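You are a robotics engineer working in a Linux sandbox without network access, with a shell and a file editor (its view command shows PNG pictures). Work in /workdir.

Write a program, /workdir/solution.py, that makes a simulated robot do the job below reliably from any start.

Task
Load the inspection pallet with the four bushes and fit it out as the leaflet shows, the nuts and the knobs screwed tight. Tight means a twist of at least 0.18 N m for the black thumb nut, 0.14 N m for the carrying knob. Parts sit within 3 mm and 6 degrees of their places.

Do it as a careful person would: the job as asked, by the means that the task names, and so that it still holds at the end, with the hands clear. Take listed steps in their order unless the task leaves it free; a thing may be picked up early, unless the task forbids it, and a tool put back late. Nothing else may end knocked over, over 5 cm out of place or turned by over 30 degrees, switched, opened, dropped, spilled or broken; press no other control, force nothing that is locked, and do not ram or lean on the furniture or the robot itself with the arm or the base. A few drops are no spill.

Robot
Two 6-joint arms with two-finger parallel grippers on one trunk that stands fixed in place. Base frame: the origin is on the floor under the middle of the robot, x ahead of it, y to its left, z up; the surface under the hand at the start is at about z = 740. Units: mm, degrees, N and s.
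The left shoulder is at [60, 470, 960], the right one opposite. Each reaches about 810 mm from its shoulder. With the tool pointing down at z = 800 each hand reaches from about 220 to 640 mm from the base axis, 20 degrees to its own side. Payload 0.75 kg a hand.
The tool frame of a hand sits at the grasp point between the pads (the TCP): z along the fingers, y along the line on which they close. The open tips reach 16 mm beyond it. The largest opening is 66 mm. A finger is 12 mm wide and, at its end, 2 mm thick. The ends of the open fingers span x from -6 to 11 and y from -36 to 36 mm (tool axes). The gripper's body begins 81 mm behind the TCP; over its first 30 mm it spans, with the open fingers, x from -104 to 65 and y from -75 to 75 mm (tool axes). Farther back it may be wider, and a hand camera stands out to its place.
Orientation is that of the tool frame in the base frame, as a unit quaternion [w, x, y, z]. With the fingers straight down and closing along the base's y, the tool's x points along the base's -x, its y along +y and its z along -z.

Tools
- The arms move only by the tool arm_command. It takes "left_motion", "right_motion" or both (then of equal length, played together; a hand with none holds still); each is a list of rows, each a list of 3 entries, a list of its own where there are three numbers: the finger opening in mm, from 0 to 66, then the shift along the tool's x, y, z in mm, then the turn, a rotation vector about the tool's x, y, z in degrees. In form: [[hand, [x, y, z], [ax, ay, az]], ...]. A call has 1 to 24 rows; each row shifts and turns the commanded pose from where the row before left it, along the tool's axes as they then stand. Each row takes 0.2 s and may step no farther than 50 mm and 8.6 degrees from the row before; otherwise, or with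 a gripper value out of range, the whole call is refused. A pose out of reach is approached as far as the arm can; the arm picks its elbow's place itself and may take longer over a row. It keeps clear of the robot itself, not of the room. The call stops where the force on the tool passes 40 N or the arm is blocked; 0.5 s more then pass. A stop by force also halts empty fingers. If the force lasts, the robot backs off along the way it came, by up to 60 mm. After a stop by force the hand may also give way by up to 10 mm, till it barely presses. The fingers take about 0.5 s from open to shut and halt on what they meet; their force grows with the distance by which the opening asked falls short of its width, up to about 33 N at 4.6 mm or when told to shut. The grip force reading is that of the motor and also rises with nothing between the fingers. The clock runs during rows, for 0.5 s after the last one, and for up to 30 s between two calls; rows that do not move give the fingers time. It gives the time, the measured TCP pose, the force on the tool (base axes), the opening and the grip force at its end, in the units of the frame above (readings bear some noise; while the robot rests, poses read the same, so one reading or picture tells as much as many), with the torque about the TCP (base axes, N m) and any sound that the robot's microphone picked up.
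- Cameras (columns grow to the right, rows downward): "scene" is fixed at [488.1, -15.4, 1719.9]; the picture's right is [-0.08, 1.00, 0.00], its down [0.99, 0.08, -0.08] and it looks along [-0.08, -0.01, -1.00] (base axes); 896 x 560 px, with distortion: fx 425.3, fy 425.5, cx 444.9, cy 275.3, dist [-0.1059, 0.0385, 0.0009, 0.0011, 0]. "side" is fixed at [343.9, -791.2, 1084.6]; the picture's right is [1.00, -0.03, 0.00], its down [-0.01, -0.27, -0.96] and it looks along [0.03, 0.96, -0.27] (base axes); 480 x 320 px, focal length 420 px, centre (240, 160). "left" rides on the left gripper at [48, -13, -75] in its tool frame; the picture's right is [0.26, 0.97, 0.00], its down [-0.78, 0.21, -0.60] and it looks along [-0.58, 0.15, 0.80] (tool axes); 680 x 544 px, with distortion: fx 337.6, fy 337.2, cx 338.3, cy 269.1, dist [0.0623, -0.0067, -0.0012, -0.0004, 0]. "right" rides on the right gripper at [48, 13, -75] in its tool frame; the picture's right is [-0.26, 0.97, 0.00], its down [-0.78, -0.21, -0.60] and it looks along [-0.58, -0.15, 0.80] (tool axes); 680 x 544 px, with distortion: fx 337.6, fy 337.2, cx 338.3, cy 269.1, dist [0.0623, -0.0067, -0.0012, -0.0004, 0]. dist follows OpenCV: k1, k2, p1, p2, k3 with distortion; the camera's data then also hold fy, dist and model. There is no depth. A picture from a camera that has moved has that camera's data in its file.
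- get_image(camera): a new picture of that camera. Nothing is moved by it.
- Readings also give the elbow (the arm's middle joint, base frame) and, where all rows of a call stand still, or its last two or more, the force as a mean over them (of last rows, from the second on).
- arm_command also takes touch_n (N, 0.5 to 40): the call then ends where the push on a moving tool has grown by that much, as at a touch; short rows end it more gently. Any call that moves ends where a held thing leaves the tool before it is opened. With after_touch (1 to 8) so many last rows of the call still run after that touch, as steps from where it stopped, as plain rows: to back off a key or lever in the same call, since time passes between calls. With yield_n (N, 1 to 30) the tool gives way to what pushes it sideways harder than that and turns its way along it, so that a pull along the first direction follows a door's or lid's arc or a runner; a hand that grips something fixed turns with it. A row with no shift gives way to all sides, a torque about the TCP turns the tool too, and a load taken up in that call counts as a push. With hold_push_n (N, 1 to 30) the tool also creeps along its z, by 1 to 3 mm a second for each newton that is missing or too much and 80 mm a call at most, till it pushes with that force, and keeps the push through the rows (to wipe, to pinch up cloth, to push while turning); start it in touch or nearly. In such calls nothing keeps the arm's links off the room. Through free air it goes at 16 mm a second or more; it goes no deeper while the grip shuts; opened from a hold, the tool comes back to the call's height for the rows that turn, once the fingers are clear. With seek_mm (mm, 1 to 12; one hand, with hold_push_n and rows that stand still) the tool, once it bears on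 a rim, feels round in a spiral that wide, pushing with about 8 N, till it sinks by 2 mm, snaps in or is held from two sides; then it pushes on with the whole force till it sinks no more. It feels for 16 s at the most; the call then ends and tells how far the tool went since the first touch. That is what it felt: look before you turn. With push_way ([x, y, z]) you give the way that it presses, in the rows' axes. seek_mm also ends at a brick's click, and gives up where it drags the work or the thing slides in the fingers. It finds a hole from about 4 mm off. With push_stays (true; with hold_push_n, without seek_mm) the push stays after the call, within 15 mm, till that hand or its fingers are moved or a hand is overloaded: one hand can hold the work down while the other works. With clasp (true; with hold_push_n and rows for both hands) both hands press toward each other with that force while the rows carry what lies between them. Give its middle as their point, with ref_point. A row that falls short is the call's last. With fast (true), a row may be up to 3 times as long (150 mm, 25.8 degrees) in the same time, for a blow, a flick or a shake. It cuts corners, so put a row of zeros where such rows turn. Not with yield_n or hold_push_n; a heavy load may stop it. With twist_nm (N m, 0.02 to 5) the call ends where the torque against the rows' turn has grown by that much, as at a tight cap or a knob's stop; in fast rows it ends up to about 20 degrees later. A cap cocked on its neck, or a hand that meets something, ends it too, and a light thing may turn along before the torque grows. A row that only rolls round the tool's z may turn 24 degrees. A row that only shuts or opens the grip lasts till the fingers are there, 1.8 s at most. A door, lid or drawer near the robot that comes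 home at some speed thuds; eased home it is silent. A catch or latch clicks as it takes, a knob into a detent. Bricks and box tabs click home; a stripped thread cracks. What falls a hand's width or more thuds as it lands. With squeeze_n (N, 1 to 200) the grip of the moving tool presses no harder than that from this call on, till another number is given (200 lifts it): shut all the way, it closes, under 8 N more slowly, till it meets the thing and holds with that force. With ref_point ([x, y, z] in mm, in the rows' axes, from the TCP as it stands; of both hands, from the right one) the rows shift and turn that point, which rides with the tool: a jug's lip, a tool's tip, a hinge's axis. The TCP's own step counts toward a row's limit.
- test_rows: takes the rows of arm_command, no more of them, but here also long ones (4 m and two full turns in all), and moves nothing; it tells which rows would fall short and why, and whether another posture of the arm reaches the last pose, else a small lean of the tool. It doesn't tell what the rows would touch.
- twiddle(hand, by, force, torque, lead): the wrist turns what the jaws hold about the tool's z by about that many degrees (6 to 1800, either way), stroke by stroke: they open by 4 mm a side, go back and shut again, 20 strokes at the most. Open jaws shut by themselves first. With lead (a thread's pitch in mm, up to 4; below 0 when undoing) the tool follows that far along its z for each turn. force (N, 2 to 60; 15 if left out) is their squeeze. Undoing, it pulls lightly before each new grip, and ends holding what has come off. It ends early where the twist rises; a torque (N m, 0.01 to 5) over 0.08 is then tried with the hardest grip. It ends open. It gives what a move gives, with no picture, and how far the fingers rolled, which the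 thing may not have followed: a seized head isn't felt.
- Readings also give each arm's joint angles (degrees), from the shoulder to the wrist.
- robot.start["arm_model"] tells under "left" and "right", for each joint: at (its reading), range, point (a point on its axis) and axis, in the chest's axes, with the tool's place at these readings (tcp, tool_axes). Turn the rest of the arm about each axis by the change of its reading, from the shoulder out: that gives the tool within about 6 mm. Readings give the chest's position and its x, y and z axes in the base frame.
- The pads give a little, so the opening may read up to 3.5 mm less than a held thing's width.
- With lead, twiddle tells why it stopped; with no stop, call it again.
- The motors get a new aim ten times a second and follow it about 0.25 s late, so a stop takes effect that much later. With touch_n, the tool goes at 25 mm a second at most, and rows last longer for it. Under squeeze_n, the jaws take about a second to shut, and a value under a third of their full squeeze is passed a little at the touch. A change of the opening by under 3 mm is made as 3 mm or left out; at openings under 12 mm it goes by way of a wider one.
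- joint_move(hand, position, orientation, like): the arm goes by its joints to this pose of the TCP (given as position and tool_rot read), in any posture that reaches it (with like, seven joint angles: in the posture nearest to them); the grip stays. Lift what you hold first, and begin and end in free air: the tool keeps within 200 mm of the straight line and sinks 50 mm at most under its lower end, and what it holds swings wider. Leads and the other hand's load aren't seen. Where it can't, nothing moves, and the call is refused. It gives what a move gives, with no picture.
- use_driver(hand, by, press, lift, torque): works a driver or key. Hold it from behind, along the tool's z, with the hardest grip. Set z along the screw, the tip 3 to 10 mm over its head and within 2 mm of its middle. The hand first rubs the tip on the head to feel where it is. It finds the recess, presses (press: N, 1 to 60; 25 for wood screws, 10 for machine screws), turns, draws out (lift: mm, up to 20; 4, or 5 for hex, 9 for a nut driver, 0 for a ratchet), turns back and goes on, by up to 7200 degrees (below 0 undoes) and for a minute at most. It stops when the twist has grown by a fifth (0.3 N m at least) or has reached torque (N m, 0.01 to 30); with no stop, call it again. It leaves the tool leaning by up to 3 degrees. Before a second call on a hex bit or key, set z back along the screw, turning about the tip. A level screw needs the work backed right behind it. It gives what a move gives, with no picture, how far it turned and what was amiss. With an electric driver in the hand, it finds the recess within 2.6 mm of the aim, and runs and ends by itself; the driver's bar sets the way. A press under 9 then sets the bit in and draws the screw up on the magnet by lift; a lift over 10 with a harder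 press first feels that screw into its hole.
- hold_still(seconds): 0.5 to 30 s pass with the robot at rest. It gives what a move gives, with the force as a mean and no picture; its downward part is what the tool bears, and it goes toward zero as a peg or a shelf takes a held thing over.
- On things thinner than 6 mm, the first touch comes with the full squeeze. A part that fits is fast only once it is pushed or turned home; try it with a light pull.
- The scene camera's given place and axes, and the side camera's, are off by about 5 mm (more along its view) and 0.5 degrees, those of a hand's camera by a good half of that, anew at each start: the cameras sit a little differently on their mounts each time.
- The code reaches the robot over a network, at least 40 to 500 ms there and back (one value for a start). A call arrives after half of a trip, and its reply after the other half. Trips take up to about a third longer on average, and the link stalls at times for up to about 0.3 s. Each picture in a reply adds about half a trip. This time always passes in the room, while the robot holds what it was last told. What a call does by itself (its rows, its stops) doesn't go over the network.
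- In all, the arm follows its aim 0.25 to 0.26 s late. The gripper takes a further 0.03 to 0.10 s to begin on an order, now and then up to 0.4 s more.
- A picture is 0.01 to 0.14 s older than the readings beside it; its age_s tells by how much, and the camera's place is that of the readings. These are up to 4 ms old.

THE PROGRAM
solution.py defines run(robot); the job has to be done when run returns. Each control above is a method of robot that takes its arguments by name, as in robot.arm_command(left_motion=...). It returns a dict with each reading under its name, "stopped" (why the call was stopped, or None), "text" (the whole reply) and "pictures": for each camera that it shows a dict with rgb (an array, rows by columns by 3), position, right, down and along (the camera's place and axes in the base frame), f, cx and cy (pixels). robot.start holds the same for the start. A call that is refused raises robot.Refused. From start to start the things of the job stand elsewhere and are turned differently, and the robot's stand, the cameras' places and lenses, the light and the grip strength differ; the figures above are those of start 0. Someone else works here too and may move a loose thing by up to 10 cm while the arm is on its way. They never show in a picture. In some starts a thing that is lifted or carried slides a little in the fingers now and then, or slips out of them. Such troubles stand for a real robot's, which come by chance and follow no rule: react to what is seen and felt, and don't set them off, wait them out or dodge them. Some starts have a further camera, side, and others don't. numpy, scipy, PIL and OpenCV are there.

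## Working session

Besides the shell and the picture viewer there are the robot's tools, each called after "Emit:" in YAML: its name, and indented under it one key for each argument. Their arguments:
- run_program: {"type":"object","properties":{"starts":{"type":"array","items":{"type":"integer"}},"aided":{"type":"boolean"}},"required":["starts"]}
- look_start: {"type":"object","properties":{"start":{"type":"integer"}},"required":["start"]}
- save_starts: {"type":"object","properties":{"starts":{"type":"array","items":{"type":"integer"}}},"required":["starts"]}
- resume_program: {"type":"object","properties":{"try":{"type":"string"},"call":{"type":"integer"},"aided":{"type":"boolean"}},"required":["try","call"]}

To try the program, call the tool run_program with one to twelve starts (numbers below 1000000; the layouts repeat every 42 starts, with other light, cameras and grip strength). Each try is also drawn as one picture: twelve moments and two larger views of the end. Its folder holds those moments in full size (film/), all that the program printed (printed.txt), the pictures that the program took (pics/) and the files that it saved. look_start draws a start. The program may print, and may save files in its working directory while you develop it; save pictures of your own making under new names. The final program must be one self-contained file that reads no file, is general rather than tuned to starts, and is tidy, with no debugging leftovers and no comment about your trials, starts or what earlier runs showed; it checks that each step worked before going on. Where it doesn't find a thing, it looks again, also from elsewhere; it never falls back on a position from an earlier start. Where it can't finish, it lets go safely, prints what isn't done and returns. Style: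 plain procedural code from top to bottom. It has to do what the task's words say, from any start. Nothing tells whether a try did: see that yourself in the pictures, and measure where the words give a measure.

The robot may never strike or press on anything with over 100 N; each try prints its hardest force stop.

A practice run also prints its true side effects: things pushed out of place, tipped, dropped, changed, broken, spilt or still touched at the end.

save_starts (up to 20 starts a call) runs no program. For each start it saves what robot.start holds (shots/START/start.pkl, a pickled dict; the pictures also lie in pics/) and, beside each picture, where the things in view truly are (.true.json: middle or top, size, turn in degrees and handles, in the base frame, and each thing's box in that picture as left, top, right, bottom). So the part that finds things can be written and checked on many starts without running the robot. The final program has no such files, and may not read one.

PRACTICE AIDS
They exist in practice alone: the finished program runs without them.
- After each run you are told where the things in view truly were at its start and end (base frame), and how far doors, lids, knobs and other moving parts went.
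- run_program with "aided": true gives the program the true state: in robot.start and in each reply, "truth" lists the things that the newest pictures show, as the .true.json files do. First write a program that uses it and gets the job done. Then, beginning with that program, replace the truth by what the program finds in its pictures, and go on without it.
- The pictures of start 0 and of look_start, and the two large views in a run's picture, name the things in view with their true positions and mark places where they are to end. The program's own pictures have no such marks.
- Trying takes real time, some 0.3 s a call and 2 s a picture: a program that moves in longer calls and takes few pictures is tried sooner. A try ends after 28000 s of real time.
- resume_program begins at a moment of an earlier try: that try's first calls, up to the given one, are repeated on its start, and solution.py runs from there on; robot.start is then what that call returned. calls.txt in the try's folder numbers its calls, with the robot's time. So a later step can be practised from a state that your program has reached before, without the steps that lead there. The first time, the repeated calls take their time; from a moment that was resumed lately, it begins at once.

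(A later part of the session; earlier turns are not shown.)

```bash
cd /workdir; cat src/00_head.py src/10*.py src/20*.py
```

```text
"""Load the inspection pallet: mandrels, bushes, clamps, nuts, knobs and datum balls."""
from itertools import product

import cv2
import numpy as np
from numpy.linalg import inv, norm
from scipy.optimize import linear_sum_assignment
from scipy.spatial.transform import Rotation

# The robot (mm, degrees).
HANDS = ("left", "right")
SHOULDER = {"left": np.array([60.0, 470.0, 960.0]), "right": np.array([60.0, -470.0, 960.0])}
LINK, ELBOW, WRIST = 300.0, 59.55, 199.7
LEAST_JOINTS = np.array([-175, -100, 20, -175, -100, -175])
# Each joint: how far it trails its command for friction, how far it droops, how quickly it takes up its lead against
# friction, by what part of a row it lags behind the quickest joint, and its stiffness in N m a degree.
FRICTION = np.array([0.2, 0.95, 0.45, 0.28, 0.32, 0.18])
DROOP, DROOP_RANGE = np.array([0, 1.2, 0.2, 0, 0.2, 0]), np.array([1.2, 1.6, 2.5, 1.2, 1.6, 1.2])
EAGERNESS = np.array([6, 6, 2, 3, 2, 3])
LAG = np.array([0.3, 0, 0.03, 0.06, 0.47, 0.2])
STIFFNESS = np.radians([43, 265, 227, 78, 37, 10.4])
# In the tool frame: the finger tips, and the point between them that is set on a part's axis.
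TIP_Z, PINCH = 15.5, np.array([3.0, 0, 12])
# Sections through a finger: z, least x, greatest x, inner and outer y beyond half the opening.
FINGER = np.array([(TIP_Z, -1.9, 8, 0, 2), (-30, -18.3, 17.2, 4.6, 22), (-45, -27, 26, 6, 30), (-66, -22, 22, 8, 40)])

# The pallet, in its own frame: x along it, z = 0 on its top.
TABLE, DECK = 740.0, 761.0
MANDREL_HOLES = [(-42, 36), (42, 36), (-42, -36), (42, -36)]
BALL_HOLES = [(-100, 52), (-100, -52), (100, -52)]
LONG_STUDS = [(-42, 0), (42, 0)]
SHORT_STUDS = [(-100, 0), (100, 0)]
STUDS = [(x, y, 52) for x, y in LONG_STUDS] + [(x, y, 10) for x, y in SHORT_STUDS]
PALLET, RACK = (236, 140), (200, 92)
TRANSIT = 885.0
LEANS = range(0, 64, 4)

# The parts in the leaflet's order. level: height of the seat over the pallet; entry: how far over its seat a part meets
# its hole or stud; foot, top: heights on the part; grips: height, heading on the part, width and how unwelcome it is.
PARTS = {
    "mandrel": {"seats": MANDREL_HOLES, "level": 0, "entry": 12, "foot": -12, "top": 21, "grips": [(5.3, 0, 28, 0)]},
    "bush": {"seats": MANDREL_HOLES, "level": 8, "entry": 13, "foot": 0, "top": 22, "grips": [(14, 0, 44, 0)]},
    "clamp": {"seats": LONG_STUDS, "level": 30, "entry": 22, "foot": 0, "top": 10,
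              "grips": [(5.5, 0, 18, 0), (5.5, 90, 50, 9)]},
    "nut": {"seats": LONG_STUDS, "level": 40, "entry": 12, "foot": 0, "top": 14, "grips": [(8.5, 0, 26, 0)]},
    "knob": {"seats": SHORT_STUDS, "level": 0, "entry": 10, "foot": 0, "top": 40, "grips": [(32, 0, 28, 0)]},
    "ball": {"seats": BALL_HOLES, "level": 0, "entry": 12, "foot": -12, "top": 34,
             "grips": [(7, 0, 14, 0), (22.7, 0, 13, 25)]},
}
# Threaded parts: how far over the seat the thread takes, its pitch, and the twist that makes them tight (N m).
THREADS = {"nut": {"start": 6.0, "pitch": 1.0, "tight": 0.18}, "knob": {"start": 7.5, "pitch": 1.25, "tight": 0.14}}
FIRST_TURN = 40
# The tilts at which a part that has fallen rests on a flat top, the one that is easiest to stand up first,
# and further tilts at which it may be propped on something.
RESTS = {"mandrel": (51, 115), "bush": (90,), "clamp": (90,), "nut": (90, 180), "knob": (77, 180), "ball": (90,)}
PROPS = {"mandrel": (28, 85), "bush": (30, 55), "clamp": (45,), "nut": (40,), "knob": (35, 100), "ball": (30, 60)}

# Colour channels in which an edge is sought, as weights of red, green and blue.
LIGHT = np.array([1, 1, 1]) / 3
BLUE, RED, YELLOW = np.array([-1, 0, 1]), np.array([1, -1, 0]), np.array([0.5, 0.5, -1])

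# Round parts as (radius, height) from their seat upwards.
SPHERE = [(7 * np.sin(a), 27 - 7 * np.cos(a)) for a in np.radians(np.arange(24, 181, 12))]
PROFILE = {
    "mandrel": [(4, -12), (5, -11), (5, -0.01), (14, 0), (14, 8), (9.75, 8.01), (9.75, 17), (7.3, 21.3)],
    "ball": [(3, -12), (4, -11), (4, -0.01), (7, 0), (7, 12), (2.5, 17), (2.5, 20.4)] + SPHERE,
    "bush": [(22, 0), (22, 22)],
    "nut": [(7, 0), (7, 3.99), (12, 4), (13, 5), (13, 13.4), (12.4, 14)],
    "knob": [(8, 0), (8, 24), (14, 26), (14, 37), (11, 40)],
}
BALL_R, BALL_Z = 7.0, 27.0
CHAMFER, PLAY = 0.6, 1.1
BORE = {"clamp": 4.0, "bush": 10.2, "nut": 3.35}

# A part from above: colour, least and greatest area, width, height of the middle of what shows, how odd a look it is.
LOOKS = [
    ("mandrel", "blue", 300, 1200, 29, 10, 0),
    ("bush", "white", 1000, 2400, 44, 21, 0),
    ("bush", "white", 550, 1150, 23, 38, 1.2),
    ("bush", "pale", 1000, 2400, 44, 30, 1.5),
    ("clamp", "red", 350, 1500, 20, 8, 0),
    ("nut", "dark", 300, 1000, 26, 10, 0),
    ("knob", "yellow", 350, 1400, 31, 30, 0),
    ("ball", "white", 70, 400, 13, 26, 0),
]


# ---------------------------------------------------------------- geometry

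def turn(vector):
    """Rotation matrix of a rotation vector in degrees."""
    return cv2.Rodrigues(np.radians(np.asarray(vector, float)))[0]


def turn_of(matrix):
    """Rotation vector, in degrees, of a rotation matrix."""
    return Rotation.from_matrix(matrix).as_rotvec(degrees=True)


def frame(position=(0, 0, 0), axes=np.eye(3)):
    pose = np.eye(4)
    pose[:3, :3], pose[:3, 3] = axes, position
    return pose


def upright(x, y, z, yaw=0.0):
    return frame((x, y, z), turn((0, 0, yaw)))


def carry(pose, points):
    return np.asarray(points, float) @ pose[:3, :3].T + pose[:3, 3]


def shifted(pose, by):
    return frame(by) @ pose


def raised(pose, by):
    return shifted(pose, (0, 0, by))


def twist(change, pivot):
    """The motion that turns about the pivot by change[3:] and shifts by change[:3]."""
    axes = turn(change[3:])
    return frame(pivot - axes @ pivot + change[:3], axes)


def twist_of(motion, pivot):
    return np.r_[carry(motion, pivot) - pivot, turn_of(motion[:3, :3])]


def heading(vector):
    return np.degrees(np.arctan2(vector[1], vector[0]))


def wrapped(angle, period=360.0):
    return (angle + period / 2) % period - period / 2


def tilt_of(pose):
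    return np.degrees(np.arccos(np.clip(pose[2, 2], -1, 1)))


def fallen(pose):
    return tilt_of(pose) > 16


def tipped(yaw, tilt):
    """Axes that are turned to this heading and then tipped about their own x."""
    return turn((0, 0, yaw)) @ turn((tilt, 0, 0))


def ring(count):
    angle = (np.arange(count) + 0.5) * 2 * np.pi / count
    return np.stack([np.cos(angle), np.sin(angle), 0 * angle], 1)


def tool_axes(yaw, lean):
    """Fingers down, leaning away from the camera's side towards the heading yaw."""
    return turn((0, 0, yaw)) @ turn((0, 180 - lean, 0))


def wrist_of(hand, pose):
    return pose[:3, 3] - WRIST * pose[:3, 2] - SHOULDER[hand]


def joints_of(hand, pose):
    wrist = wrist_of(hand, pose)
    upper, kink = np.hypot(LINK, ELBOW), np.arctan2(ELBOW, LINK)
    bend = np.arccos(np.clip((wrist @ wrist - upper ** 2 - LINK ** 2) / (2 * upper * LINK), -1, 0.995))
    lift = np.arctan2(norm(wrist[:2]), wrist[2]) - np.arctan2(LINK * np.sin(bend), upper + LINK * np.cos(bend))
    q = np.r_[heading(wrist), np.degrees([lift - kink, bend + kink])]
    m = (turn((0, 0, q[0])) @ turn((0, q[1] + q[2], 0))).T @ pose[:3, :3]
    return np.r_[q, np.degrees([np.arctan2(m[1, 2], m[0, 2]), np.arccos(np.clip(m[2, 2], -1, 1)),
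                                np.arctan2(m[2, 1], -m[2, 0])])]


def pose_of(hand, q):
    axes = turn((0, 0, q[0])) @ turn((0, q[1], 0))
    position = SHOULDER[hand] + axes @ (ELBOW, 0, LINK)
    axes = axes @ turn((0, q[2], 0))
    position = position + axes[:, 2] * LINK
    axes = axes @ turn((0, 0, q[3])) @ turn((0, q[4], 0))
    return frame(position + axes[:, 2] * WRIST, axes @ turn((0, 0, q[5])))


# ---------------------------------------------------------------- fitting shapes to pictures

def view_of(picture, pose=None):
    """A picture with its lens and the camera's pose (columns: right, down, along)."""
    if pose is None:
        pose = frame(picture["position"], np.array([picture[k] for k in ("right", "down", "along")]).T)
    return {"pose": pose, "rgb": cv2.GaussianBlur(picture["rgb"].astype(np.float32), (0, 0), 0.7),
            "focal": np.array([picture["f"], picture.get("fy", picture["f"])]),
            "centre": np.array([picture["cx"], picture["cy"]]), "dist": picture.get("dist", np.zeros(5)),
            "hidden": np.zeros(picture["rgb"].shape[:2], np.uint8)}


def project(view, points):
    local = (np.asarray(points, float) - view["pose"][:3, 3]) @ view["pose"][:3, :3]
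    depth = np.maximum(local[..., 2], 0.55 * np.hypot(local[..., 0], local[..., 1]) + 1e-6)
    x, y = local[..., 0] / depth, local[..., 1] / depth
    k1, k2, p1, p2, k3 = view["dist"]
    r = x * x + y * y
    gain = 1 + r * (k1 + r * (k2 + r * k3))
    bent = np.stack([x * gain + 2 * p1 * x * y + p2 * (r + 2 * x * x),
                     y * gain + 2 * p2 * x * y + p1 * (r + 2 * y * y)], -1)
    return bent * view["focal"] + view["centre"]


def sample(image, pixels, outside=0):
    return cv2.remap(image, pixels.astype(np.float32), None, cv2.INTER_LINEAR,
                     borderMode=cv2.BORDER_CONSTANT, borderValue=outside)


def blot(mask, view, points, margin=2):
    """Mark the outline round the points in the mask."""
    hull = cv2.convexHull(project(view, points).round().astype(np.int32))
    cv2.fillConvexPoly(mask, hull, 255)
    cv2.polylines(mask, [hull], True, 255, 2 * margin)


def edges(points, along, outward, channel, signed=True):
    """Edge samples as rows: point, tangent, outward way, channel that falls outwards, whether it must fall, play."""
    columns = [np.broadcast_to(np.asarray(c, float), np.shape(points)) for c in (points, along, outward, channel)]
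    return np.hstack(columns + [np.full((len(points), 2), (float(signed), 0))])


def circle_edges(centre, radius, channel, count=36, signed=True):
    out = ring(count)
    return edges(centre + radius * out, np.cross((0, 0, 1), out), out, channel, signed)


def line_edges(start, end, outward, channel, count, signed=True):
    way = np.subtract(end, start)
    return edges(start + np.outer((np.arange(count) + 0.5) / count, way), way / norm(way), outward, channel, signed)


def flank_edges(foot, radius, height, eye, channel, count, signed=True):
    """The two flanks of an upright cylinder as the eye sees them."""
    towards = (eye - foot) * (1, 1, 0)
    far = max(norm(towards), radius + 0.1)
    sides = []
    for sign in (1, -1):
        out = turn((0, 0, sign * np.degrees(np.arccos(radius / far)))) @ towards / max(norm(towards), 1e-6)
        start = foot + radius * out
        sides.append(line_edges(start, start + (0, 0, height), out, channel, count, signed))
    return np.vstack(sides)


def moved_edges(pose, model):
    axes = pose[:3, :3].T
    return np.hstack([carry(pose, model[:, :3]), model[:, 3:6] @ axes, model[:, 6:9] @ axes, model[:, 9:]])


def solid(kind, points):
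    """Whether points, in the part's frame, lie inside it."""
    if kind == "clamp":
        depth = np.sort((25, 9, 5) - np.abs(points - (0, 0, 5)))
        return (depth[..., 0] > 0.02) & (depth[..., 0] + depth[..., 1] > CHAMFER + 0.02)
    radius, height = np.array(PROFILE[kind]).T
    return norm(points[..., :2], axis=-1) < np.interp(points[..., 2], height, radius, left=0, right=0) - 0.15


def unblocked(kind, model, eye, outline):
    """The samples that the part itself does not hide; with outline, only those on its silhouette."""
    rays = eye - model[:, :3]
    rays /= norm(rays, axis=1)[:, None]
    steps = np.geomspace(1.0, 40, 16)
    steps = np.r_[steps, -steps] if outline else steps
    return model[~solid(kind, model[:, None, :3] + steps[:, None] * rays[:, None]).any(1)]


def part_edges(kind, eye, lowest=-99):
    """The edges of a part that show from the eye, both in the part's frame."""
    up = np.array([0.0, 0.0, 1.0])
    outline, inner = [], []
    if kind == "clamp":
        for sign, (inset, z) in product((1, -1), ((CHAMFER, 0), (0, CHAMFER), (0, 10 - CHAMFER), (CHAMFER, 10))):
            x, y = sign * (25 - inset), sign * (9 - inset)
            outline.append(line_edges((-22, y, z), (22, y, z), (0, sign, z - 5), RED, 24))
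            outline.append(line_edges((x, -6.5, z), (x, 6.5, z), (sign, 0, z - 5), RED, 14))
        hole = circle_edges(10 * up, BORE["clamp"], -RED, 72)
        inner.append(hole[hole[:, 6:9] @ eye > -0.15 * norm(eye[:2])])
    elif kind == "ball":
        towards = eye - BALL_Z * up
        far = norm(towards)
        facing = Rotation.align_vectors([towards], [up])[0].as_matrix()
        limb = circle_edges(up * BALL_R ** 2 / far, BALL_R * np.sqrt(1 - (BALL_R / far) ** 2), LIGHT, 56, lowest == 0)
        outline.append(moved_edges(frame(BALL_Z * up, facing), limb))
        radius, height = PROFILE[kind][4]
        inner.append(circle_edges(height * up, radius, LIGHT, 44, lowest == 0))
        inner.append(circle_edges(0 * up, radius, LIGHT, 36, signed=False))
        if lowest < 0:
            radius, height = PROFILE[kind][1]
            outline.append(circle_edges(height * up, radius, LIGHT, 28, signed=False))
            if towards[2] < 0.6 * far:
                outline.append(flank_edges(height * up, radius, -height, eye, LIGHT, 12, signed=False))
                outline.append(flank_edges(0 * up, *PROFILE[kind][4], eye, LIGHT, 14, signed=False))
    elif kind == "bush":
        inner.append(circle_edges(21.9 * up, 21.9, LIGHT, 72, signed=False))
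        inner.append(circle_edges(22 * up, BORE["bush"], -LIGHT, 40))
        outline.append(circle_edges(0.1 * up, 21.9, LIGHT, 72, signed=False))
    else:
        channel = {"mandrel": BLUE, "knob": YELLOW, "nut": -LIGHT}[kind]
        profile, signed = [step for step in PROFILE[kind] if step[1] >= max(lowest, 0)], kind != "nut"
        for radius, height in profile:
            outline.append(circle_edges(height * up, radius, channel, int(4 * radius), signed))
        for (radius, low), (next_radius, high) in zip(profile, profile[1:]):
            if radius == next_radius:
                outline.append(flank_edges(low * up, radius, high - low, eye, channel, int(0.7 * (high - low)) + 1, signed))
        if kind == "nut":
            radius, height = profile[-1]
            face = circle_edges(height * up, radius, LIGHT, 60)
            inner += [circle_edges(height * up, BORE["nut"], -LIGHT, 24), face[face[:, 6:9] @ eye > 0.3 * norm(eye[:2])]]
        else:
            inner += [circle_edges(profile[i][1] * up, profile[i][0], LIGHT, 36, signed=False)
                      for i in ((-1, -4) if kind == "mandrel" else (-1, -2))]
    seen = [unblocked(kind, np.vstack(group), eye, group is outline) for group in (outline, inner) if group]
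    if outline and kind != "ball":
        rim = seen[0]
        across = np.cross(rim[:, 3:6], eye - rim[:, :3])
        middle = (0, 0, 5) if kind == "clamp" else rim[:, :3] * up
        rim[:, 6:9] = across * np.sign((across * (rim[:, :3] - middle)).sum(1))[:, None] / norm(across, axis=1)[:, None]
    return np.vstack(seen)


def edge_pixels(view, model, hidden):
    """Where the samples fall in the picture, their outward normals there and whether they can be seen."""
    at = project(view, model[:, :3])
    along = project(view, model[:, :3] + 0.1 * model[:, 3:6]) - at
    normal = along[:, ::-1] * (1, -1) / (norm(along, axis=1)[:, None] + 1e-12)
    normal *= np.sign(((project(view, model[:, :3] + 0.1 * model[:, 6:9]) - at) * normal).sum(1))[:, None]
    inside = ((at > 4) & (at < np.array(hidden.shape[::-1]) - 5)).all(1)
    return at, normal, inside & (sample(hidden, at[None], 255)[0] == 0)


def find_edges(view, model, at, normal, reach, hidden):
    """For each sample, the offset along its normal of the likeliest edge within reach, and its strength."""
    steps = np.arange(-reach - 1.5, reach + 1.6, 0.5)
    line = at[:, None] + steps[:, None] * normal[:, None]
    side = (normal[:, ::-1] * (1, -1))[:, None]
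    line = np.clip(line, 1, np.array(hidden.shape[::-1]) - 2)
    colours = sum(sample(view["rgb"], line + k * side) for k in (-1, 0, 1)) / 3
    change = colours[:, :-2] - colours[:, 2:]
    fall = np.where(model[:, 12:13] > 0, (change * model[:, None, 9:12]).sum(-1), np.sqrt((change ** 2).mean(-1)))
    before, here, after = fall[:, :-2], fall[:, 1:-1], fall[:, 2:]
    peak = (here >= before) & (here > after) & (sample(hidden, line[:, 2:-2], 255) == 0)
    merit = peak * np.maximum(here, 0) / (np.abs(here) + 8) * np.exp(-0.5 * (steps[2:-2] / reach) ** 2)
    pick = np.arange(len(at)), merit.argmax(1)
    fine = 0.25 * (before[pick] - after[pick]) / np.minimum(before[pick] - 2 * here[pick] + after[pick], -1e-6)
    return steps[2:-2][pick[1]] + np.clip(fine, -0.5, 0.5), here[pick] * peak[pick]


def fit_edges(view, shape, pose, pivot, spread, hidden, change=np.zeros(6), reaches=(9, 6, 4, 2.5, 2, 2)):
    """Move a shape from its expected pose onto the edges in the picture.

    shape(eye) gives the samples in the shape's frame; spread is the covariance of the twist about the pivot.
    """
    prior = inv(spread)
    result = {"pose": pose, "change": change, "spread": spread, "hits": 0, "share": 0.0, "merit": -1e9}
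    for reach in reaches:
        now = twist(change, pivot) @ pose
        model = moved_edges(now, shape(carry(inv(now), view["pose"][:3, 3])))
        if len(model) < 12:
            return result
        at, normal, seen = edge_pixels(view, model, hidden)
        if seen.sum() < 12:
            return result
        model, at, normal = model[seen], at[seen], normal[seen]
        coarse = np.maximum(model[:, 13] * view["focal"][0] / norm(model[:, :3] - view["pose"][:3, 3], axis=1), 1)[:, None]
        offset, strength = find_edges(view, model, at, normal * coarse, reach, hidden)
        slope = np.stack([((project(view, model[:, :3] + 0.05 * e) - at) * normal).sum(1) / 0.05
                          for e in np.eye(3)], 1) / coarse
        slope = np.hstack([slope, np.radians(np.cross(model[:, :3] - pivot - change[:3], slope))])
        trust = np.clip((strength - 1.0) / 4, 0, 1)
        step = np.zeros(6)
        for scale in (1.0, 0.5, 0.3, 0.25):
            miss = offset - slope @ step
            weight = trust / (1 + (miss / (scale * reach)) ** 2) ** 2 / max(0.8, 0.3 * reach) ** 2
            knowledge = (slope.T * weight) @ slope + prior
            step = np.linalg.solve(knowledge, slope.T @ (weight * offset) - prior @ change)
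        change = change + step
    hits = (np.abs(offset - slope @ step) < 1.0) & (strength > 2.0)
    return {"pose": twist(change, pivot) @ pose, "change": change, "spread": inv(knowledge),
            "marks": (at + offset[:, None] * normal, hits, at, normal),  # DBG
            "hits": int(hits.sum()), "share": hits.mean(), "merit": hits.sum() - 0.5 * change @ prior @ change}


def best_fit(view, shape, pose, pivot, spread, hidden, tries, enough, reaches=(9, 6, 4, 2.5, 2, 2)):
    """The best of several fits begun at scattered poses; ends early once enough of the samples lie on edges."""
    begins = np.random.default_rng(0).multivariate_normal(np.zeros(6), spread, tries)
    begins *= np.linspace(0, 1.2, tries)[:, None] ** 0.5
    best = None
    for count, begin in enumerate(begins):
        fit = fit_edges(view, shape, pose, pivot, spread, hidden, begin, reaches)
        if best is None or fit["merit"] > best["merit"]:
            best = fit
        if best["share"] >= enough and count >= tries // 5:
            break
    return best


def finger_edges(opening):
    """The outline of the two fingers, in the tool frame."""
    lines = []
    for side in (1, -1):
        def corner(x, y, z):
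            return np.array([x, side * (opening / 2 + y), z])
        lines += [line_edges(corner(-19.8, 5.04, -34.5), corner(-2.84, 0.28, 12.7), (-1, -side, 0), -LIGHT, 24),
                  line_edges(corner(-0.8, 0, TIP_Z), corner(7, 0, TIP_Z), (0, 0, 1), -LIGHT, 10),
                  line_edges(corner(8.4, 2.75, 13.7), corner(14.4, 15.9, -16.4), (1, side, 0), -LIGHT, 24)]
    return np.vstack(lines)


def finger_points(opening, side):
    """Points all over the edges of one finger, in the tool frame."""
    heights = np.arange(TIP_Z, -66, -3.0)
    back, front, inner, outer = (np.interp(-heights, -FINGER[:, 0], column) for column in FINGER[:, 1:].T)
    return np.vstack([np.stack([x, side * (opening / 2 + y), heights], 1)
                      for x in np.linspace(back, front, 6) for y in (inner, (inner + outer) / 2, outer)])


def part_points(kind, lowest=-99):
    """Points all round a part, in its own frame."""
    if kind == "clamp":
        return np.array([(x, y, z) for x in range(-25, 26, 5) for y in (-9, 0, 9) for z in (0, 10)], float)
    return np.vstack([radius * ring(16) + (0, 0, height) for radius, height in PROFILE[kind] if height >= lowest])


def pallet_edges():
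    """The rim of the pallet's top and of its holes."""
    lines = [circle_edges((x, y, 0), radius, LIGHT, 24)
             for holes, radius in ((MANDREL_HOLES, 6.5), (BALL_HOLES, 5.45)) for x, y in holes]
    for sign in (1, -1):
        lines.append(line_edges((-113, 69.1 * sign, 0), (113, 69.1 * sign, 0), (0, sign, 0), -LIGHT, 70))
        lines.append(line_edges((117.1 * sign, -65, 0), (117.1 * sign, 65, 0), (sign, 0, 0), -LIGHT, 42))
    return np.vstack(lines)
```

```bash
cd /workdir; cat src/30*.py src/40*.py
```

```text
# ---------------------------------------------------------------- finding things on the bench

CELL, PLAN_Z = 2.0, 755.0
GRID = np.stack(np.meshgrid(np.arange(160, 960, CELL), np.arange(-800, 600, CELL), [PLAN_Z], indexing="ij"), -1)[:, :, 0]


def cells_of(points):
    """Column and row of points in the plan of the bench."""
    return (np.asarray(points, float)[..., 1::-1] - GRID[0, 0, 1::-1]) / CELL


def disc(radius):
    return cv2.getStructuringElement(cv2.MORPH_ELLIPSE, (2 * int(round(radius / CELL)) + 1,) * 2)


def morph(mask, operation, radius):
    return cv2.morphologyEx(mask.astype(np.uint8), operation, disc(radius)) > 0


def at_height(view, cell, height):
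    """The point at this height that the plan shows in the cell."""
    eye = view["pose"][:3, 3]
    point = GRID[0, 0] + (CELL * cell[1], CELL * cell[0], 0)
    return eye + (point - eye) * (height - eye[2]) / (PLAN_Z - eye[2])


def colour_plan(view):
    """The bench from above, sorted into masks by colour; colours are judged against the green bench top."""
    pixels = project(view, GRID)
    seen = morph(sample(view["hidden"], pixels, 255) == 0, cv2.MORPH_ERODE, 4)
    level = np.log(sample(view["rgb"], pixels) + 8)
    tint = cv2.blur(level @ (-0.5, 1, -0.5), (3, 3))
    tint -= np.percentile(cv2.medianBlur(tint.astype(np.float32), 5)[seen], 88)
    bench = morph(seen & (np.abs(tint) < 0.02), cv2.MORPH_OPEN, 8)
    for _ in range(2):
        sums = cv2.resize(np.dstack([level, np.ones_like(tint)]) * bench[..., None], None, fx=0.25, fy=0.25,
                          interpolation=cv2.INTER_AREA)
        sums = cv2.GaussianBlur(sums, (0, 0), 5) + 0.05 * cv2.GaussianBlur(sums, (0, 0), 15) + 1e-3 * sums.mean((0, 1))
        excess = level - cv2.resize(sums[..., :3] / (sums[..., 3:] + 1e-12), tint.shape[::-1])
        bench = morph(seen & (np.abs(tint) < 0.025) & (np.abs(excess[..., 1] + 0.1) < 0.3), cv2.MORPH_OPEN, 4)
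    red = seen & (excess @ RED > 0.5)
    blue = seen & (excess @ BLUE > 0.35)
    yellow = seen & (excess @ YELLOW > 0.3) & (tint > 0.03)
    plain = seen & ~red & ~blue & ~yellow
    white = plain & (excess[..., 0] > 0.2)
    return {"bench": bench, "shade": excess.mean(2) * seen, "red": red, "blue": blue, "yellow": yellow, "white": white,
            "pale": white | plain & (tint < -0.03) & (excess[..., 0] > 0),
            "dark": plain & (tint + 0.04 * excess[..., 1] < -0.05) & (excess[..., 1] < 0)}


def outline_mask(contour):
    return cv2.fillPoly(np.zeros(GRID.shape[:2], np.uint8), [np.round(contour).astype(np.int32)], 1) > 0


def contours_of(mask):
    return cv2.findContours(mask.astype(np.uint8), cv2.RETR_EXTERNAL, cv2.CHAIN_APPROX_NONE)[0]


def slab_mask(pose, size, margin=0.0):
    return outline_mask(cells_of(carry(pose, (np.r_[size, 0] / 2 + margin) * np.sign(ring(4)))))


def bench_top(plan):
    """The bench with all that stands on it."""
    wide = [c for c in contours_of(morph(plan["bench"], cv2.MORPH_CLOSE, 14)) if cv2.contourArea(c) * CELL ** 2 > 30000]
    return outline_mask(cv2.convexHull(np.vstack(wide))) if wide else plan["bench"]


def find_slab(view, plan, size, matter):
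    """The pose of a plate of this size that has bench top round it, and how well it matches (up to 1)."""
    inside = cv2.blur(matter.astype(np.float32) - plan["bench"], (3, 3))
    outside = cv2.blur(plan["bench"].astype(np.float32), (3, 3))
    box = (np.array(size) / CELL).astype(int) | 1
    best = (-1.0, None)
    for angle in np.arange(-90, 90, 1.5):
        warp = cv2.getRotationMatrix2D(np.array(inside.shape[::-1]) / 2, angle, 1) + [(0, 0, 0), (0, 0, 150)]
        within, around = (cv2.warpAffine(image, warp, (700, 700)) for image in (inside, outside))
        band = (cv2.boxFilter(around, -1, box + 10, normalize=False)
                - cv2.boxFilter(around, -1, box, normalize=False)) / ((box + 10).prod() - box.prod())
        _, score, _, cell = cv2.minMaxLoc(0.65 * cv2.blur(within, box) + 0.35 * band)
        if score > best[0]:
            middle = at_height(view, cv2.invertAffineTransform(warp) @ (*cell, 1), (TABLE + DECK) / 2)
            best = score, upright(middle[0], middle[1], DECK, -90 - angle)
    return best[1], best[0]


def find_boards(matter):
    """The outlines of large things, such as the leaflet."""
    return [cv2.convexHull(c)[:, 0] for c in contours_of(morph(morph(matter, cv2.MORPH_CLOSE, 2), cv2.MORPH_OPEN, 34))
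            if cv2.contourArea(c) * CELL ** 2 > 9000]


def foot_of(view, outline):
    """The side of an outline that faces the robot: a pose at its middle, x pointing inwards, and its width."""
    corners = np.array([at_height(view, c, TABLE) for c in cv2.approxPolyDP(outline, 2, True)[:, 0]])
    best = (-np.inf,)
    for one, other in zip(corners, np.roll(corners, 1, 0)):
        inwards = np.cross((0, 0, 1), other - one)
        inwards *= np.sign(inwards @ (corners.mean(0) - one))
        if inwards[0] > best[0]:
            best = inwards[0], upright(*(one + other) / 2, heading(inwards)), norm(inwards) + 60
    return best[1:]


def find_parts(view, plan, barred, on_slab, on_rack):
    """Blobs that have the colour and about the size of a part, each with its kind, its pose and a measure of doubt."""
    found = []
    for kind, colour, least, most, width, height, odd in LOOKS:
        mask = plan[colour] & ~barred & ~(on_slab & (colour == "dark"))
        if colour in ("white", "pale", "dark"):
            filled = cv2.drawContours(np.zeros(mask.shape, np.uint8),
                                      [c for c in contours_of(mask) if len(c) < 200], -1, 1, -1) > 0
            mask = morph(mask | filled, cv2.MORPH_OPEN, 8 if kind == "bush" else 4)
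        for contour in contours_of(mask):
            moments = cv2.moments(contour)
            area = (moments["m00"] + len(contour) / 2) * CELL ** 2
            sides = (np.sort(cv2.minAreaRect(contour)[1]) + 1) * CELL
            if not (0.6 * least < area < 1.3 * most and 0.4 * width < sides[0] < width + 9 and sides[1] < 70):
                continue
            cell = np.array([moments["m10"], moments["m01"]]) / moments["m00"]
            yaw = 90 - np.degrees(0.5 * np.arctan2(2 * moments["mu11"], moments["mu20"] - moments["mu02"]))

            def around(image, radius):
                return sample(image.astype(np.float32), (cell + ring(24)[:, :2] * radius / CELL)[None])[0]

            doubt = odd + min(abs(sides[0] - width) / 8 + (not least < area < most), 1.2)
            doubt += 1 - around(plan["bench"] | on_slab, sides[1] / 2 + 9).mean()
            if kind == "bush" and not odd:
                doubt += 2 * np.clip(0.3 - around(plan["shade"], 16).min() + around(plan["shade"], 5).max(), 0, 1)
            if kind == "ball" and not around(on_rack, 0).any():
                doubt += 1.2
            if kind == "nut" and around(plan["bench"], 22).mean() < 0.4:
                continue
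            ground = DECK - 0.5 if around(on_slab, 0).any() else TABLE
            x, y, _ = at_height(view, cell, ground + height)
            found.append({"kind": kind, "pose": upright(x, y, ground, yaw), "doubt": doubt, "cell": cell})
    return found


# ---------------------------------------------------------------- moving the arms

class Trouble(Exception):
    """A step did not work."""


def reading(arm, name):
    return np.array(arm["reply"][arm["name"] + "_" + name], float)


def read_pose(arm):
    return frame(reading(arm, "position"), Rotation.from_quat(np.roll(reading(arm, "tool_rot"), -1)).as_matrix())


def take_reply(arm, reply):
    """Keep the readings; the joint angles are refined by the finer reading of the tool's position."""
    arm["reply"] = reply
    joints = np.delete(reading(arm, "joint angles"), 2)
    if arm["name"] == "left":
        joints *= (-1, 1, 1, -1, 1, -1)
    position = pose_of(arm["name"], joints)[:3, 3]
    slopes = np.stack([(pose_of(arm["name"], joints + 0.01 * e)[:3, 3] - position) / 0.01 for e in np.eye(6)], 1)
    arm["joints"] = joints + np.linalg.pinv(slopes) @ (reading(arm, "position") - position)


def true_pose(arm, joints=None):
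    """Where the tool is, once the errors that the pictures have shown are added to the readings."""
    joints = arm["joints"] if joints is None else joints
    return shifted(pose_of(arm["name"], joints + arm["errors"][:6]), arm["errors"][6:])


def joints_for(arm, pose):
    return joints_of(arm["name"], shifted(pose, -arm["errors"][6:])) - arm["errors"][:6]


def joint_slopes(arm, joints, pivot):
    """The tool's twist about the pivot for a degree of each joint."""
    back = inv(true_pose(arm, joints))
    return np.stack([twist_of(true_pose(arm, joints + 0.01 * e) @ back, pivot) / 0.01 for e in np.eye(6)], 1)


def working_point(arm):
    """The foot of the held part, or else the point between the finger tips."""
    return carry(true_pose(arm), arm["point"])


def miss_of(arm, goal):
    return carry(goal, arm["point"]) - working_point(arm)


def lose_aim(arm):
    """At the start and after a stop, the commanded pose is known only roughly."""
    arm["aim"], arm["astray"] = pose_of(arm["name"], arm["joints"] - arm["droop"]), True


def play(arm, aims, **limit):
    """Command the arm through these joint angles. Tells whether a limit on the twist ended the move."""
    rows, poses = [], [arm["aim"]]
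    for joints in aims:
        begin = poses[-1]
        whole = twist_of(inv(begin) @ pose_of(arm["name"], joints), np.zeros(3))
        count = int(max(norm(whole[:3]) / 45, norm(whole[3:]) / 8.4)) + 1
        for k in range(count):
            poses.append(begin @ twist(whole * (k + 1) / count, np.zeros(3)))
            step = twist_of(inv(poses[-2]) @ poses[-1], np.zeros(3)).round(5)
            rows.append([float(arm["opening"]), step[:3].tolist(), step[3:].tolist()])
    arm["rows"] += len(rows)
    for first in range(0, len(rows), 24):
        take_reply(arm, arm["robot"].arm_command(**{arm["name"] + "_motion": rows[first:first + 24]}, **limit))
        arm["aim"], stopped = poses[min(first + 24, len(rows))], arm["reply"]["stopped"]
        if stopped or "out of reach" in arm["reply"]["text"]:
            lose_aim(arm)
        if stopped and "torque grew" in stopped:
            return True
        if stopped:
            raise Trouble(stopped.split(";")[0])
    return False


def renew_aim(arm):
    """In free air, set the commanded pose anew: it is lost at a stop, and it drifts over many rows."""
    try:
        take_reply(arm, arm["robot"].joint_move(
            hand=arm["name"], position=arm["aim"][:3, 3].tolist(), like=reading(arm, "joint angles").tolist(),
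            orientation=np.roll(Rotation.from_matrix(arm["aim"][:3, :3]).as_quat(), 1).tolist()))
        arm["astray"], arm["rows"] = False, 0
    except arm["robot"].Refused:
        pass


def set_grip(arm, opening):
    arm["opening"] = float(min(opening, 66))
    play(arm, [joints_of(arm["name"], arm["aim"])] * 2)


def line_to(arm, goal, step):
    """Joint angles along the straight way to the goal."""
    begin = true_pose(arm)
    whole = twist_of(goal @ inv(begin), begin[:3, 3])
    count = int(max(norm(whole[:3]), 4 * norm(whole[3:])) / step) + 1
    return [joints_for(arm, twist(whole * (k + 1) / count, begin[:3, 3]) @ begin) for k in range(count)]


def aims_for(arm, path):
    """The commands that take the arm through these joint angles, each joint led against its friction and its lag."""
    steps = np.diff(np.vstack([arm["joints"], path, path[-1]]), axis=0)
    lead, aims = np.zeros(6), []
    for joints, step, next_step in zip(path, steps, steps[1:]):
        lead = np.clip(lead + EAGERNESS * step, -arm["friction"], arm["friction"])
        aims.append(joints + lead + LAG * next_step - arm["droop"])
    return aims


def follow(arm, path, learn=True, push=0.0):
    """Go through the joint angles and take the lead off at the end.

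    In free air, where the arm ends shows its droop and friction; in touch, it can be made to push down (N).
    """
    path = np.maximum(path, LEAST_JOINTS)
    aims, rest = aims_for(arm, path), path[-1] - arm["droop"]
    levers = np.degrees(joint_slopes(arm, arm["joints"], working_point(arm))[2]) / 1000
    play(arm, np.array(aims + [aims[-1], rest]) - push * levers / STIFFNESS)
    if learn and reading(arm, "ft_force")[2] < 2.5:
        excess = np.clip(arm["joints"] - path[-1], -0.8, 0.8)
        arm["droop"] = np.clip(arm["droop"] + 0.22 * excess, DROOP - DROOP_RANGE, DROOP + DROOP_RANGE)
        arm["friction"] = np.clip(arm["friction"] - 0.1 * excess * (aims[-1] - rest) / arm["friction"],
                                  0.4 * FRICTION, FRICTION + 0.6)


def steer(arm, goal, step=5.0):
    """Go straight to the goal through free air."""
    follow(arm, line_to(arm, goal, step))


def fine_joints(arm, shift):
    """Joint angles that shift the working point a little without the shoulder, which sticks too hard for that."""
    slopes = joint_slopes(arm, arm["joints"], working_point(arm)) * (1, 0, 1, 1, 1, 1)
    slopes[3:] *= 0.2
    return arm["joints"] + np.linalg.pinv(slopes)[:, :3] @ shift


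def settle(arm, goal, across, height=2.0):
    """Shift the working point through free air until it is this close to where the goal puts it."""
    for _ in range(8):
        miss = miss_of(arm, goal)
        if norm(miss[:2]) < across and abs(miss[2]) < height:
            break
        if norm(miss) > 9:
            steer(arm, goal)
        else:
            follow(arm, [fine_joints(arm, miss)])
        across, height = 1.1 * across, 1.1 * height


def rise(arm, height):
    """Lift the tool to this height."""
    pose = true_pose(arm)
    if pose[2, 3] < height - 8:
        steer(arm, raised(pose, height - pose[2, 3]), 15)


def travel(arm, goal, height=TRANSIT, learn=True):
    """Up, across and down to the goal. The wrist goes straight and its joints turn evenly."""
    rise(arm, height)
    if arm["astray"] or arm["rows"] > 300 and height > TRANSIT - 30:
        renew_aim(arm)
    name, begin = arm["name"], arm["joints"]
    end = np.maximum(joints_for(arm, raised(goal, max(height - goal[2, 3], 0))), LEAST_JOINTS)
    ends = [pose_of(name, begin), pose_of(name, end)]
    count = int(max(norm(ends[1][:3, 3] - ends[0][:3, 3]) / 25, norm(end - begin) / 7)) + 2
    path = []
    for share in np.sin(np.linspace(0, np.pi / 2, count + 1)[1:]) ** 2:
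        wrist = (1 - share) * wrist_of(name, ends[0]) + share * wrist_of(name, ends[1])
        joints = begin + share * (end - begin)
        for _ in range(3):
            joints[:3] = joints_of(name, frame(SHOULDER[name] + wrist + (0, 0, WRIST)))[:3]
            wrist[2] += (1 - share) * ends[0][2, 3] + share * ends[1][2, 3] - pose_of(name, joints)[2, 3]
        path.append(joints)
    path += [joints_for(arm, raised(goal, above))
             for above in np.arange(0, max(height - goal[2, 3], 0) ** 0.67, 2.5)[::-1] ** 1.5]
    follow(arm, path, learn)


def park(arm):
    side = np.sign(SHOULDER[arm["name"]][1])
    goal = frame(SHOULDER[arm["name"]] + (200, 180 * side, 10), tool_axes(42 * side, 0))
    if norm(goal[:3, 3] - true_pose(arm)[:3, 3]) > 40:
        travel(arm, goal, TRANSIT + 20, False)
```

```bash
cd /workdir; cat src/50*.py
```

```text
# ---------------------------------------------------------------- keeping track of the work

def new_job(robot):
    """All that is known of the arms and the work.

    "errors" holds each arm's joint errors and shift and, last, the pallet's x, y and turn; "spread" is their covariance.
    """
    job = {"robot": robot, "errors": np.zeros(21), "spread": np.diag(([1.5] * 6 + [7, 7, 2]) * 2 + [1, 1, 1]) ** 2.0,
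           "loose": [], "fitted": [], "boards": [], "rack": None, "arms": [], "misses": [], "bumps": []}
    job["open"] = [{"kind": kind, "place": upright(x, y, part["level"], 90), "entry": part["entry"], "turned": 0.0}
                   for kind, part in PARTS.items() for x, y in part["seats"]]
    for first, name in zip((0, 9), HANDS):
        arm = {"robot": robot, "name": name, "first": first, "errors": job["errors"][first:first + 9],
               "opening": 66.0, "held": None, "point": PINCH, "droop": DROOP.copy(), "friction": FRICTION.copy(),
               "looked": np.zeros(6), "mount_share": 0.5, "sighted": False, "rows": 0}
        take_reply(arm, robot.start)
        lose_aim(arm)
        arm["given_mount"] = arm["mount"] = inv(read_pose(arm)) @ view_of(robot.start["pictures"][name])["pose"]
        find_mount(arm, robot.start["pictures"][name])
        job["arms"].append(arm)
    return job


def pallet_pose(job):
    x, y, yaw = job["errors"][18:]
    return upright(x, y, DECK, yaw)


def seat_pose(job, seat):
    return pallet_pose(job) @ seat["place"]


def rest_height(seat):
    """How far over its seat a part rests: a threaded one is higher until it has been turned down."""
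    if seat["kind"] not in THREADS or not seat["entry"]:
        return 0.0
    return max(THREADS[seat["kind"]]["start"] - THREADS[seat["kind"]]["pitch"] * seat["turned"] / 360, 0)


def part_in(job, seat):
    return {"kind": seat["kind"], "pose": raised(seat_pose(job, seat), rest_height(seat))}


def open_seats(job, kind):
    return [seat for seat in job["open"] if seat["kind"] == kind]


def find_mount(arm, picture):
    """Find how the camera sits on the hand from where the fingers show."""
    view = view_of(picture, arm["given_mount"])
    view["rgb"] = np.minimum(view["rgb"], 110)
    fit = best_fit(view, lambda _eye: finger_edges(reading(arm, "opening")), np.eye(4), view["pose"][:3, 3],
                   np.diag([3, 3, 3, 0.3, 0.3, 0.3]) ** 2, view["hidden"], 40, 0.9, (16, 10, 6, 4, 2.5, 2, 2))
    if fit["share"] > arm["mount_share"]:
        arm["mount"], arm["mount_share"] = inv(fit["pose"]) @ arm["given_mount"], fit["share"]


def hand_view(arm):
    """A new picture from the hand's camera, with the fingers marked as hiding the rest."""
    picture = arm["robot"].get_image(camera=arm["name"])["pictures"][arm["name"]]
    if arm["mount_share"] < 0.9 and arm["held"] is None:
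        find_mount(arm, picture)
    view = view_of(picture)
    view["joints"] = joints_of(arm["name"], view["pose"] @ inv(arm["given_mount"]))
    view["pose"] = arm["mount"]
    for side in (1, -1):
        points = finger_points(reading(arm, "opening"), side)
        blot(view["hidden"], view, points[points[:, 2] > -31], 3)
        blot(view["hidden"], view, points[points[:, 2] < -28], 3)
    view["pose"] = true_pose(arm, view["joints"]) @ arm["mount"]
    return view


def landmarks(job, view):
    """The edges of the pallet, and of the mandrels and bushes on it, that no fitted part hides."""
    pallet, covered, marks = pallet_pose(job), np.zeros_like(view["hidden"]), []
    eye = carry(inv(pallet), view["pose"][:3, 3])

    def showing(model):
        return model[sample(covered, project(view, carry(pallet, model[None, :, :3])))[0] == 0]

    def cover(seat):
        blot(covered, view, carry(part_in(job, seat)["pose"], part_points(seat["kind"], 0)), 5)

    for seat in job["open"]:
        if seat.get("tried"):
            cover(seat)
    for seat in sorted(job["fitted"], key=lambda each: (-list(PARTS).index(each["kind"]), norm(each["place"][:3, 3] - eye))):
        if seat["kind"] in ("mandrel", "bush"):
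            model = part_edges(seat["kind"], carry(inv(seat["place"]), eye), 0)
            model[:, 13] = PLAY
            marks.append(showing(moved_edges(seat["place"], model[model[:, 2] > 1][::4])))
        cover(seat)
    return np.vstack(marks + [showing(pallet_edges())])


def track_pallet(job, arm, view, tries=15):
    """Fit the pallet in a hand's picture and learn the arm's errors from it. Tells whether the fit held."""
    hidden, pallet, own = view["hidden"].copy(), pallet_pose(job), slice(arm["first"], arm["first"] + 9)
    marks = landmarks(job, view)
    if arm["held"]:
        blot(hidden, view, carry(true_pose(arm, view["joints"]) @ arm["held"]["pose"], part_points(arm["held"]["kind"])), 4)
    gone = np.abs(wrapped(view["joints"] - arm["looked"])) @ (1, 1, 0.5, 0.3, 0.5, 0.1)
    growth = np.zeros(21)
    growth[own] = min(0.15 + gone / 40, 1) * np.array([0.1, 0.2, 0.2, 0.3, 0.3, 0.3, 1, 1, 1])
    growth[18:] = 0.5, 0.5, 0.25
    known = job["spread"] + np.diag(growth ** 2)
    slopes = np.zeros((6, 21))
    slopes[:, own] = -np.hstack([joint_slopes(arm, view["joints"], pallet[:3, 3]), np.eye(6, 3)])
    slopes[(0, 1, 5), (18, 19, 20)] = 1
    best = None
    for nudged in (0, 4):
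        known = known + np.diag([0] * 18 + [nudged, nudged, nudged / 2]) ** 2
        spread = slopes @ known @ slopes.T + 1e-4 * np.eye(6)
        fit = best_fit(view, lambda _eye: marks, pallet, pallet[:3, 3], spread, hidden, tries + 8 * nudged, 0.8)
        sound = fit["hits"] >= 22 and fit["share"] >= np.interp(fit["hits"], (25, 60), (0.78, 0.55)) + 0.02 * nudged
        if sound and (best is None or fit["hits"] > 1.15 * best[0]["hits"]):
            best = fit, known, spread
        if sound and fit["share"] >= 0.8:
            break
    if best is None:
        return False
    fit, known, spread = best
    gain = known @ slopes.T @ inv(spread)
    job["errors"] += gain @ fit["change"]
    job["spread"] = known + gain @ (fit["spread"] - spread) @ gain.T
    seen_from = inv(fit["pose"]) @ view["pose"]
    for _ in range(2):
        rest = true_pose(arm, view["joints"]) @ arm["mount"] @ inv(pallet_pose(job) @ seen_from)
        job["errors"] += gain @ twist_of(rest, pallet[:3, 3])
    view["pose"], arm["looked"] = true_pose(arm, view["joints"]) @ arm["mount"], view["joints"]
    return True


def track_held(arm, view):
    """Measure how the held part sits in the fingers."""
    held = arm["held"]
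    kind, in_hand = held["kind"], dict(view, pose=arm["mount"])
    hidden, least = view["hidden"] * (kind == "nut"), 20
    for slid, spread, tries, share in ((False, (1.2, 0.5, 1.2, 1, 1.5, 1), 6, 0.45), (True, (4, 1, 4, 2, 14, 2), 50, 0.55)):
        fit = best_fit(in_hand, lambda eye: part_edges(kind, eye), held["gripped"], PINCH, np.diag(spread) ** 2.0,
                       hidden, tries, 0.8)
        if fit["hits"] >= least and fit["share"] >= share:
            held["pose"], least = fit["pose"], 1.2 * fit["hits"]
            if slid:
                held["gripped"] = fit["pose"]
        if fit["share"] >= 0.68:
            break
    arm["point"] = carry(held["pose"], (0, 0, PARTS[kind]["foot"]))


def track_part(view, part, across, tries):
    """Fit a part near where it is thought to rest. Gives how well it shows there, or 0 if it is not found."""
    kind, lying = part["kind"], fallen(part["pose"])
    middle = np.array([0, 0, 0.6 * PARTS[kind]["top"]])
    spread = [across, across, 0.4 * across + 0.5, 0.4, 0.4, across if kind == "clamp" else 0.1]
    if lying:
        spread[3:] = max(2, 0.7 * across), max(2, 0.7 * across), 1.5 * across
    fit = best_fit(view, lambda eye: part_edges(kind, eye, -99 * lying), part["pose"], carry(part["pose"], middle),
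                   np.diag(spread) ** 2.0, view["hidden"], tries, 0.85)
    if fit["hits"] < 30 or fit["share"] < (0.52 if kind == "nut" else 0.62):
        return 0
    tilt, lowest = tilt_of(fit["pose"]) * lying, carry(fit["pose"], part_points(kind))[:, 2].min()
    if fallen(fit["pose"]) != lying or abs(tilt - tilt_of(part["pose"])) > 25 or lowest < TABLE - 10:
        return 0
    axes = tipped(heading(fit["pose"][:, 2]) + 90 if 0 < tilt < 160 else heading(fit["pose"][:, 0]), tilt)
    part["pose"] = frame(carry(fit["pose"], middle) - axes @ middle, axes)
    return fit["hits"] * fit["share"] ** 3


def resting(kind, spot, yaw, tilt):
    """The pose of a part that lies over this spot."""
    points = part_points(kind) @ tipped(yaw, tilt).T
    return frame(spot - np.r_[(points.max(0) + points.min(0))[:2] / 2, points[:, 2].min()], tipped(yaw, tilt))


def search_part(view, part):
    """Find a part that the survey showed; one that has strayed may rest in any way."""
    if not part.get("strayed") and (track_part(view, part, 6, 40) or track_part(view, part, 14, 150)):
        return True
    kind, spot = part["kind"], part["pose"][:3, 3]
    guesses = [dict(part, pose=resting(kind, spot, yaw, tilt))
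               for tilt in RESTS[kind] + PROPS[kind] for yaw in range(0, 360, 24)]
    if kind == "ball":
        guesses += [dict(part, pose=resting(kind, spot, yaw, 90) @ upright(0, 0, along))
                    for along in (-16, 8) for yaw in range(12, 360, 24)]
    merits = [track_part(view, guess, 8, 24) for guess in guesses]
    standing = track_part(view, part, 12, 150)
    if max(merits) > standing:
        part["pose"] = guesses[np.argmax(merits)]["pose"]
    part["strayed"] = False
    return max(merits) + standing > 0


def find_furniture(job, view):
    """Find the pallet, the rack and the leaflet in the picture from above."""
    plan = colour_plan(view)
    top = bench_top(plan)
    pallet, score = find_slab(view, plan, PALLET, plan["dark"] & top)
    if score < 0.6:
        raise Trouble("the pallet is not seen")
    labels = [sample(view["rgb"], project(view, carry(pallet, [[(x, side * y, 0) for x in range(-20, 21, 2)]
                                                              for y in range(56, 66)]))).mean() for side in (-1, 1)]
    place = np.r_[pallet[:2, 3], heading(pallet[:, 0]) + 180 * np.argmax(labels)]
    shift = wrapped(place - job["errors"][18:], np.array([1e4, 1e4, 180]))
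    if job["rack"] is None:
        job["errors"][18:] = place
    elif norm(shift * (1, 1, 2)) > 12:
        job["errors"][18:] += shift
        job["spread"][18:, 18:] += np.diag([5, 5, 2]) ** 2
        for arm in job["arms"]:
            arm["sighted"] = False
    on_pallet = slab_mask(pallet, PALLET, 4)
    job["rack"] = find_slab(view, plan, RACK, (plan["dark"] + 2.0 * plan["blue"]) * (top & ~on_pallet))[0]
    job["slabs"] = on_pallet | slab_mask(job["rack"], RACK, 4)
    outlines = find_boards(top & ~plan["bench"] & ~morph(job["slabs"], cv2.MORPH_DILATE, 8))
    job["boards"] = [foot_of(view, outline) for outline in outlines]
    job["barred"] = np.any([outline_mask(outline) for outline in outlines] + [~morph(top, cv2.MORPH_DILATE, 24)], 0)
    job["top"], job["free"] = top, morph(plan["bench"], cv2.MORPH_CLOSE, 10)
    return plan


def spot_parts(job, view):
    """All that may be a loose part in this picture."""
    for seat in job["fitted"]:
        blot(view["hidden"], view, carry(seat_pose(job, seat), part_points(seat["kind"], 0)), 1)
    return find_parts(view, colour_plan(view), job["barred"], job["slabs"], slab_mask(job["rack"], RACK, 4))


def count_near(part, others, reach):
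    return sum(other["kind"] == part["kind"] and norm((other["pose"] - part["pose"])[:2, 3]) < reach for other in others)


def choose_parts(job, found):
    """For each open seat, the likeliest of the parts found. What was there all along, or sought in vain, is doubtful."""
    def doubt(part):
        at_first = sample(job["clutter"], part["cell"][None, None])[0, 0] if "clutter" in job and "cell" in part else 0
        return part["doubt"] + 2 * at_first + count_near(part, job["misses"], 12)

    chosen = [part for part in job["loose"] if "seat" in part]
    for part in sorted(found, key=doubt):
        if count_near(part, chosen, np.inf) < len(open_seats(job, part["kind"])) and not count_near(part, chosen, 24):
            chosen.append(dict(part, doubt=doubt(part), strayed=not count_near(part, job.get("first", [part]), 5)))
    job["loose"] = [part for part in chosen if part.get("doubt", 0) < 3.5]


def survey(job):
    """With both arms out of the way, find everything from above; if a part is missing, look with the hands as well."""
    for arm in job["arms"]:
        park(arm)
    view = view_of(job["robot"].get_image(camera="scene")["pictures"]["scene"])
    plan = find_furniture(job, view)
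    found = spot_parts(job, view) + [dict(part_in(job, seat), doubt=1.4) for seat in job["open"] if seat.get("tried")]
    choose_parts(job, found)
    for arm, y in product(job["arms"], (330, 90)):
        plain = [part for part in job["loose"] if part.get("doubt", 0) < 1.5]
        if len(plain) == len(job["open"]) or any(each["held"] for each in job["arms"]):
            break
        use_arm(job, arm)
        travel(arm, frame((310, np.sign(SHOULDER[arm["name"]][1]) * y, 980), tool_axes(0, 0)))
        found += [dict(part, doubt=part["doubt"] + 0.5) for part in spot_parts(job, hand_view(arm))]
        choose_parts(job, found)
    taken = np.any([slab_mask(part["pose"], (76, 76)) for part in job["loose"]], 0)
    job["free"] |= taken & job["top"]
    if "first" not in job:
        job["first"] = [dict(part) for part in job["loose"]]
        clutter = np.where(job["slabs"], plan["white"], ~plan["bench"]) & ~taken
        job["clutter"] = morph(clutter, cv2.MORPH_DILATE, 2).astype(np.float32)


def sight_pallet(job, arm):
    """Look at the whole pallet with this hand, which shows the arm's errors."""
    towards = (pallet_pose(job)[:3, 3] - SHOULDER[arm["name"]]) * (1, 1, 0)
    hits = 0
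    for back, height, yaw in ((25, 925, 0), (20, 890, 35), (20, 890, -35), (60, 950, 0)):
        spot = SHOULDER[arm["name"]] + towards / norm(towards) * min(norm(towards) - back, 555)
        travel(arm, frame((spot[0], spot[1], height), tool_axes(heading(towards) + yaw, 0)))
        hits += track_pallet(job, arm, hand_view(arm), 20 if hits else 120)
        if hits == 2:
            arm["sighted"] = True
            return
    raise Trouble(f"the {arm['name']} hand does not see the pallet")


def use_arm(job, arm):
    """Get the other arm out of the way and this one's errors measured."""
    for other in job["arms"]:
        if other is not arm:
            park(other)
    if not arm["sighted"]:
        sight_pallet(job, arm)
```

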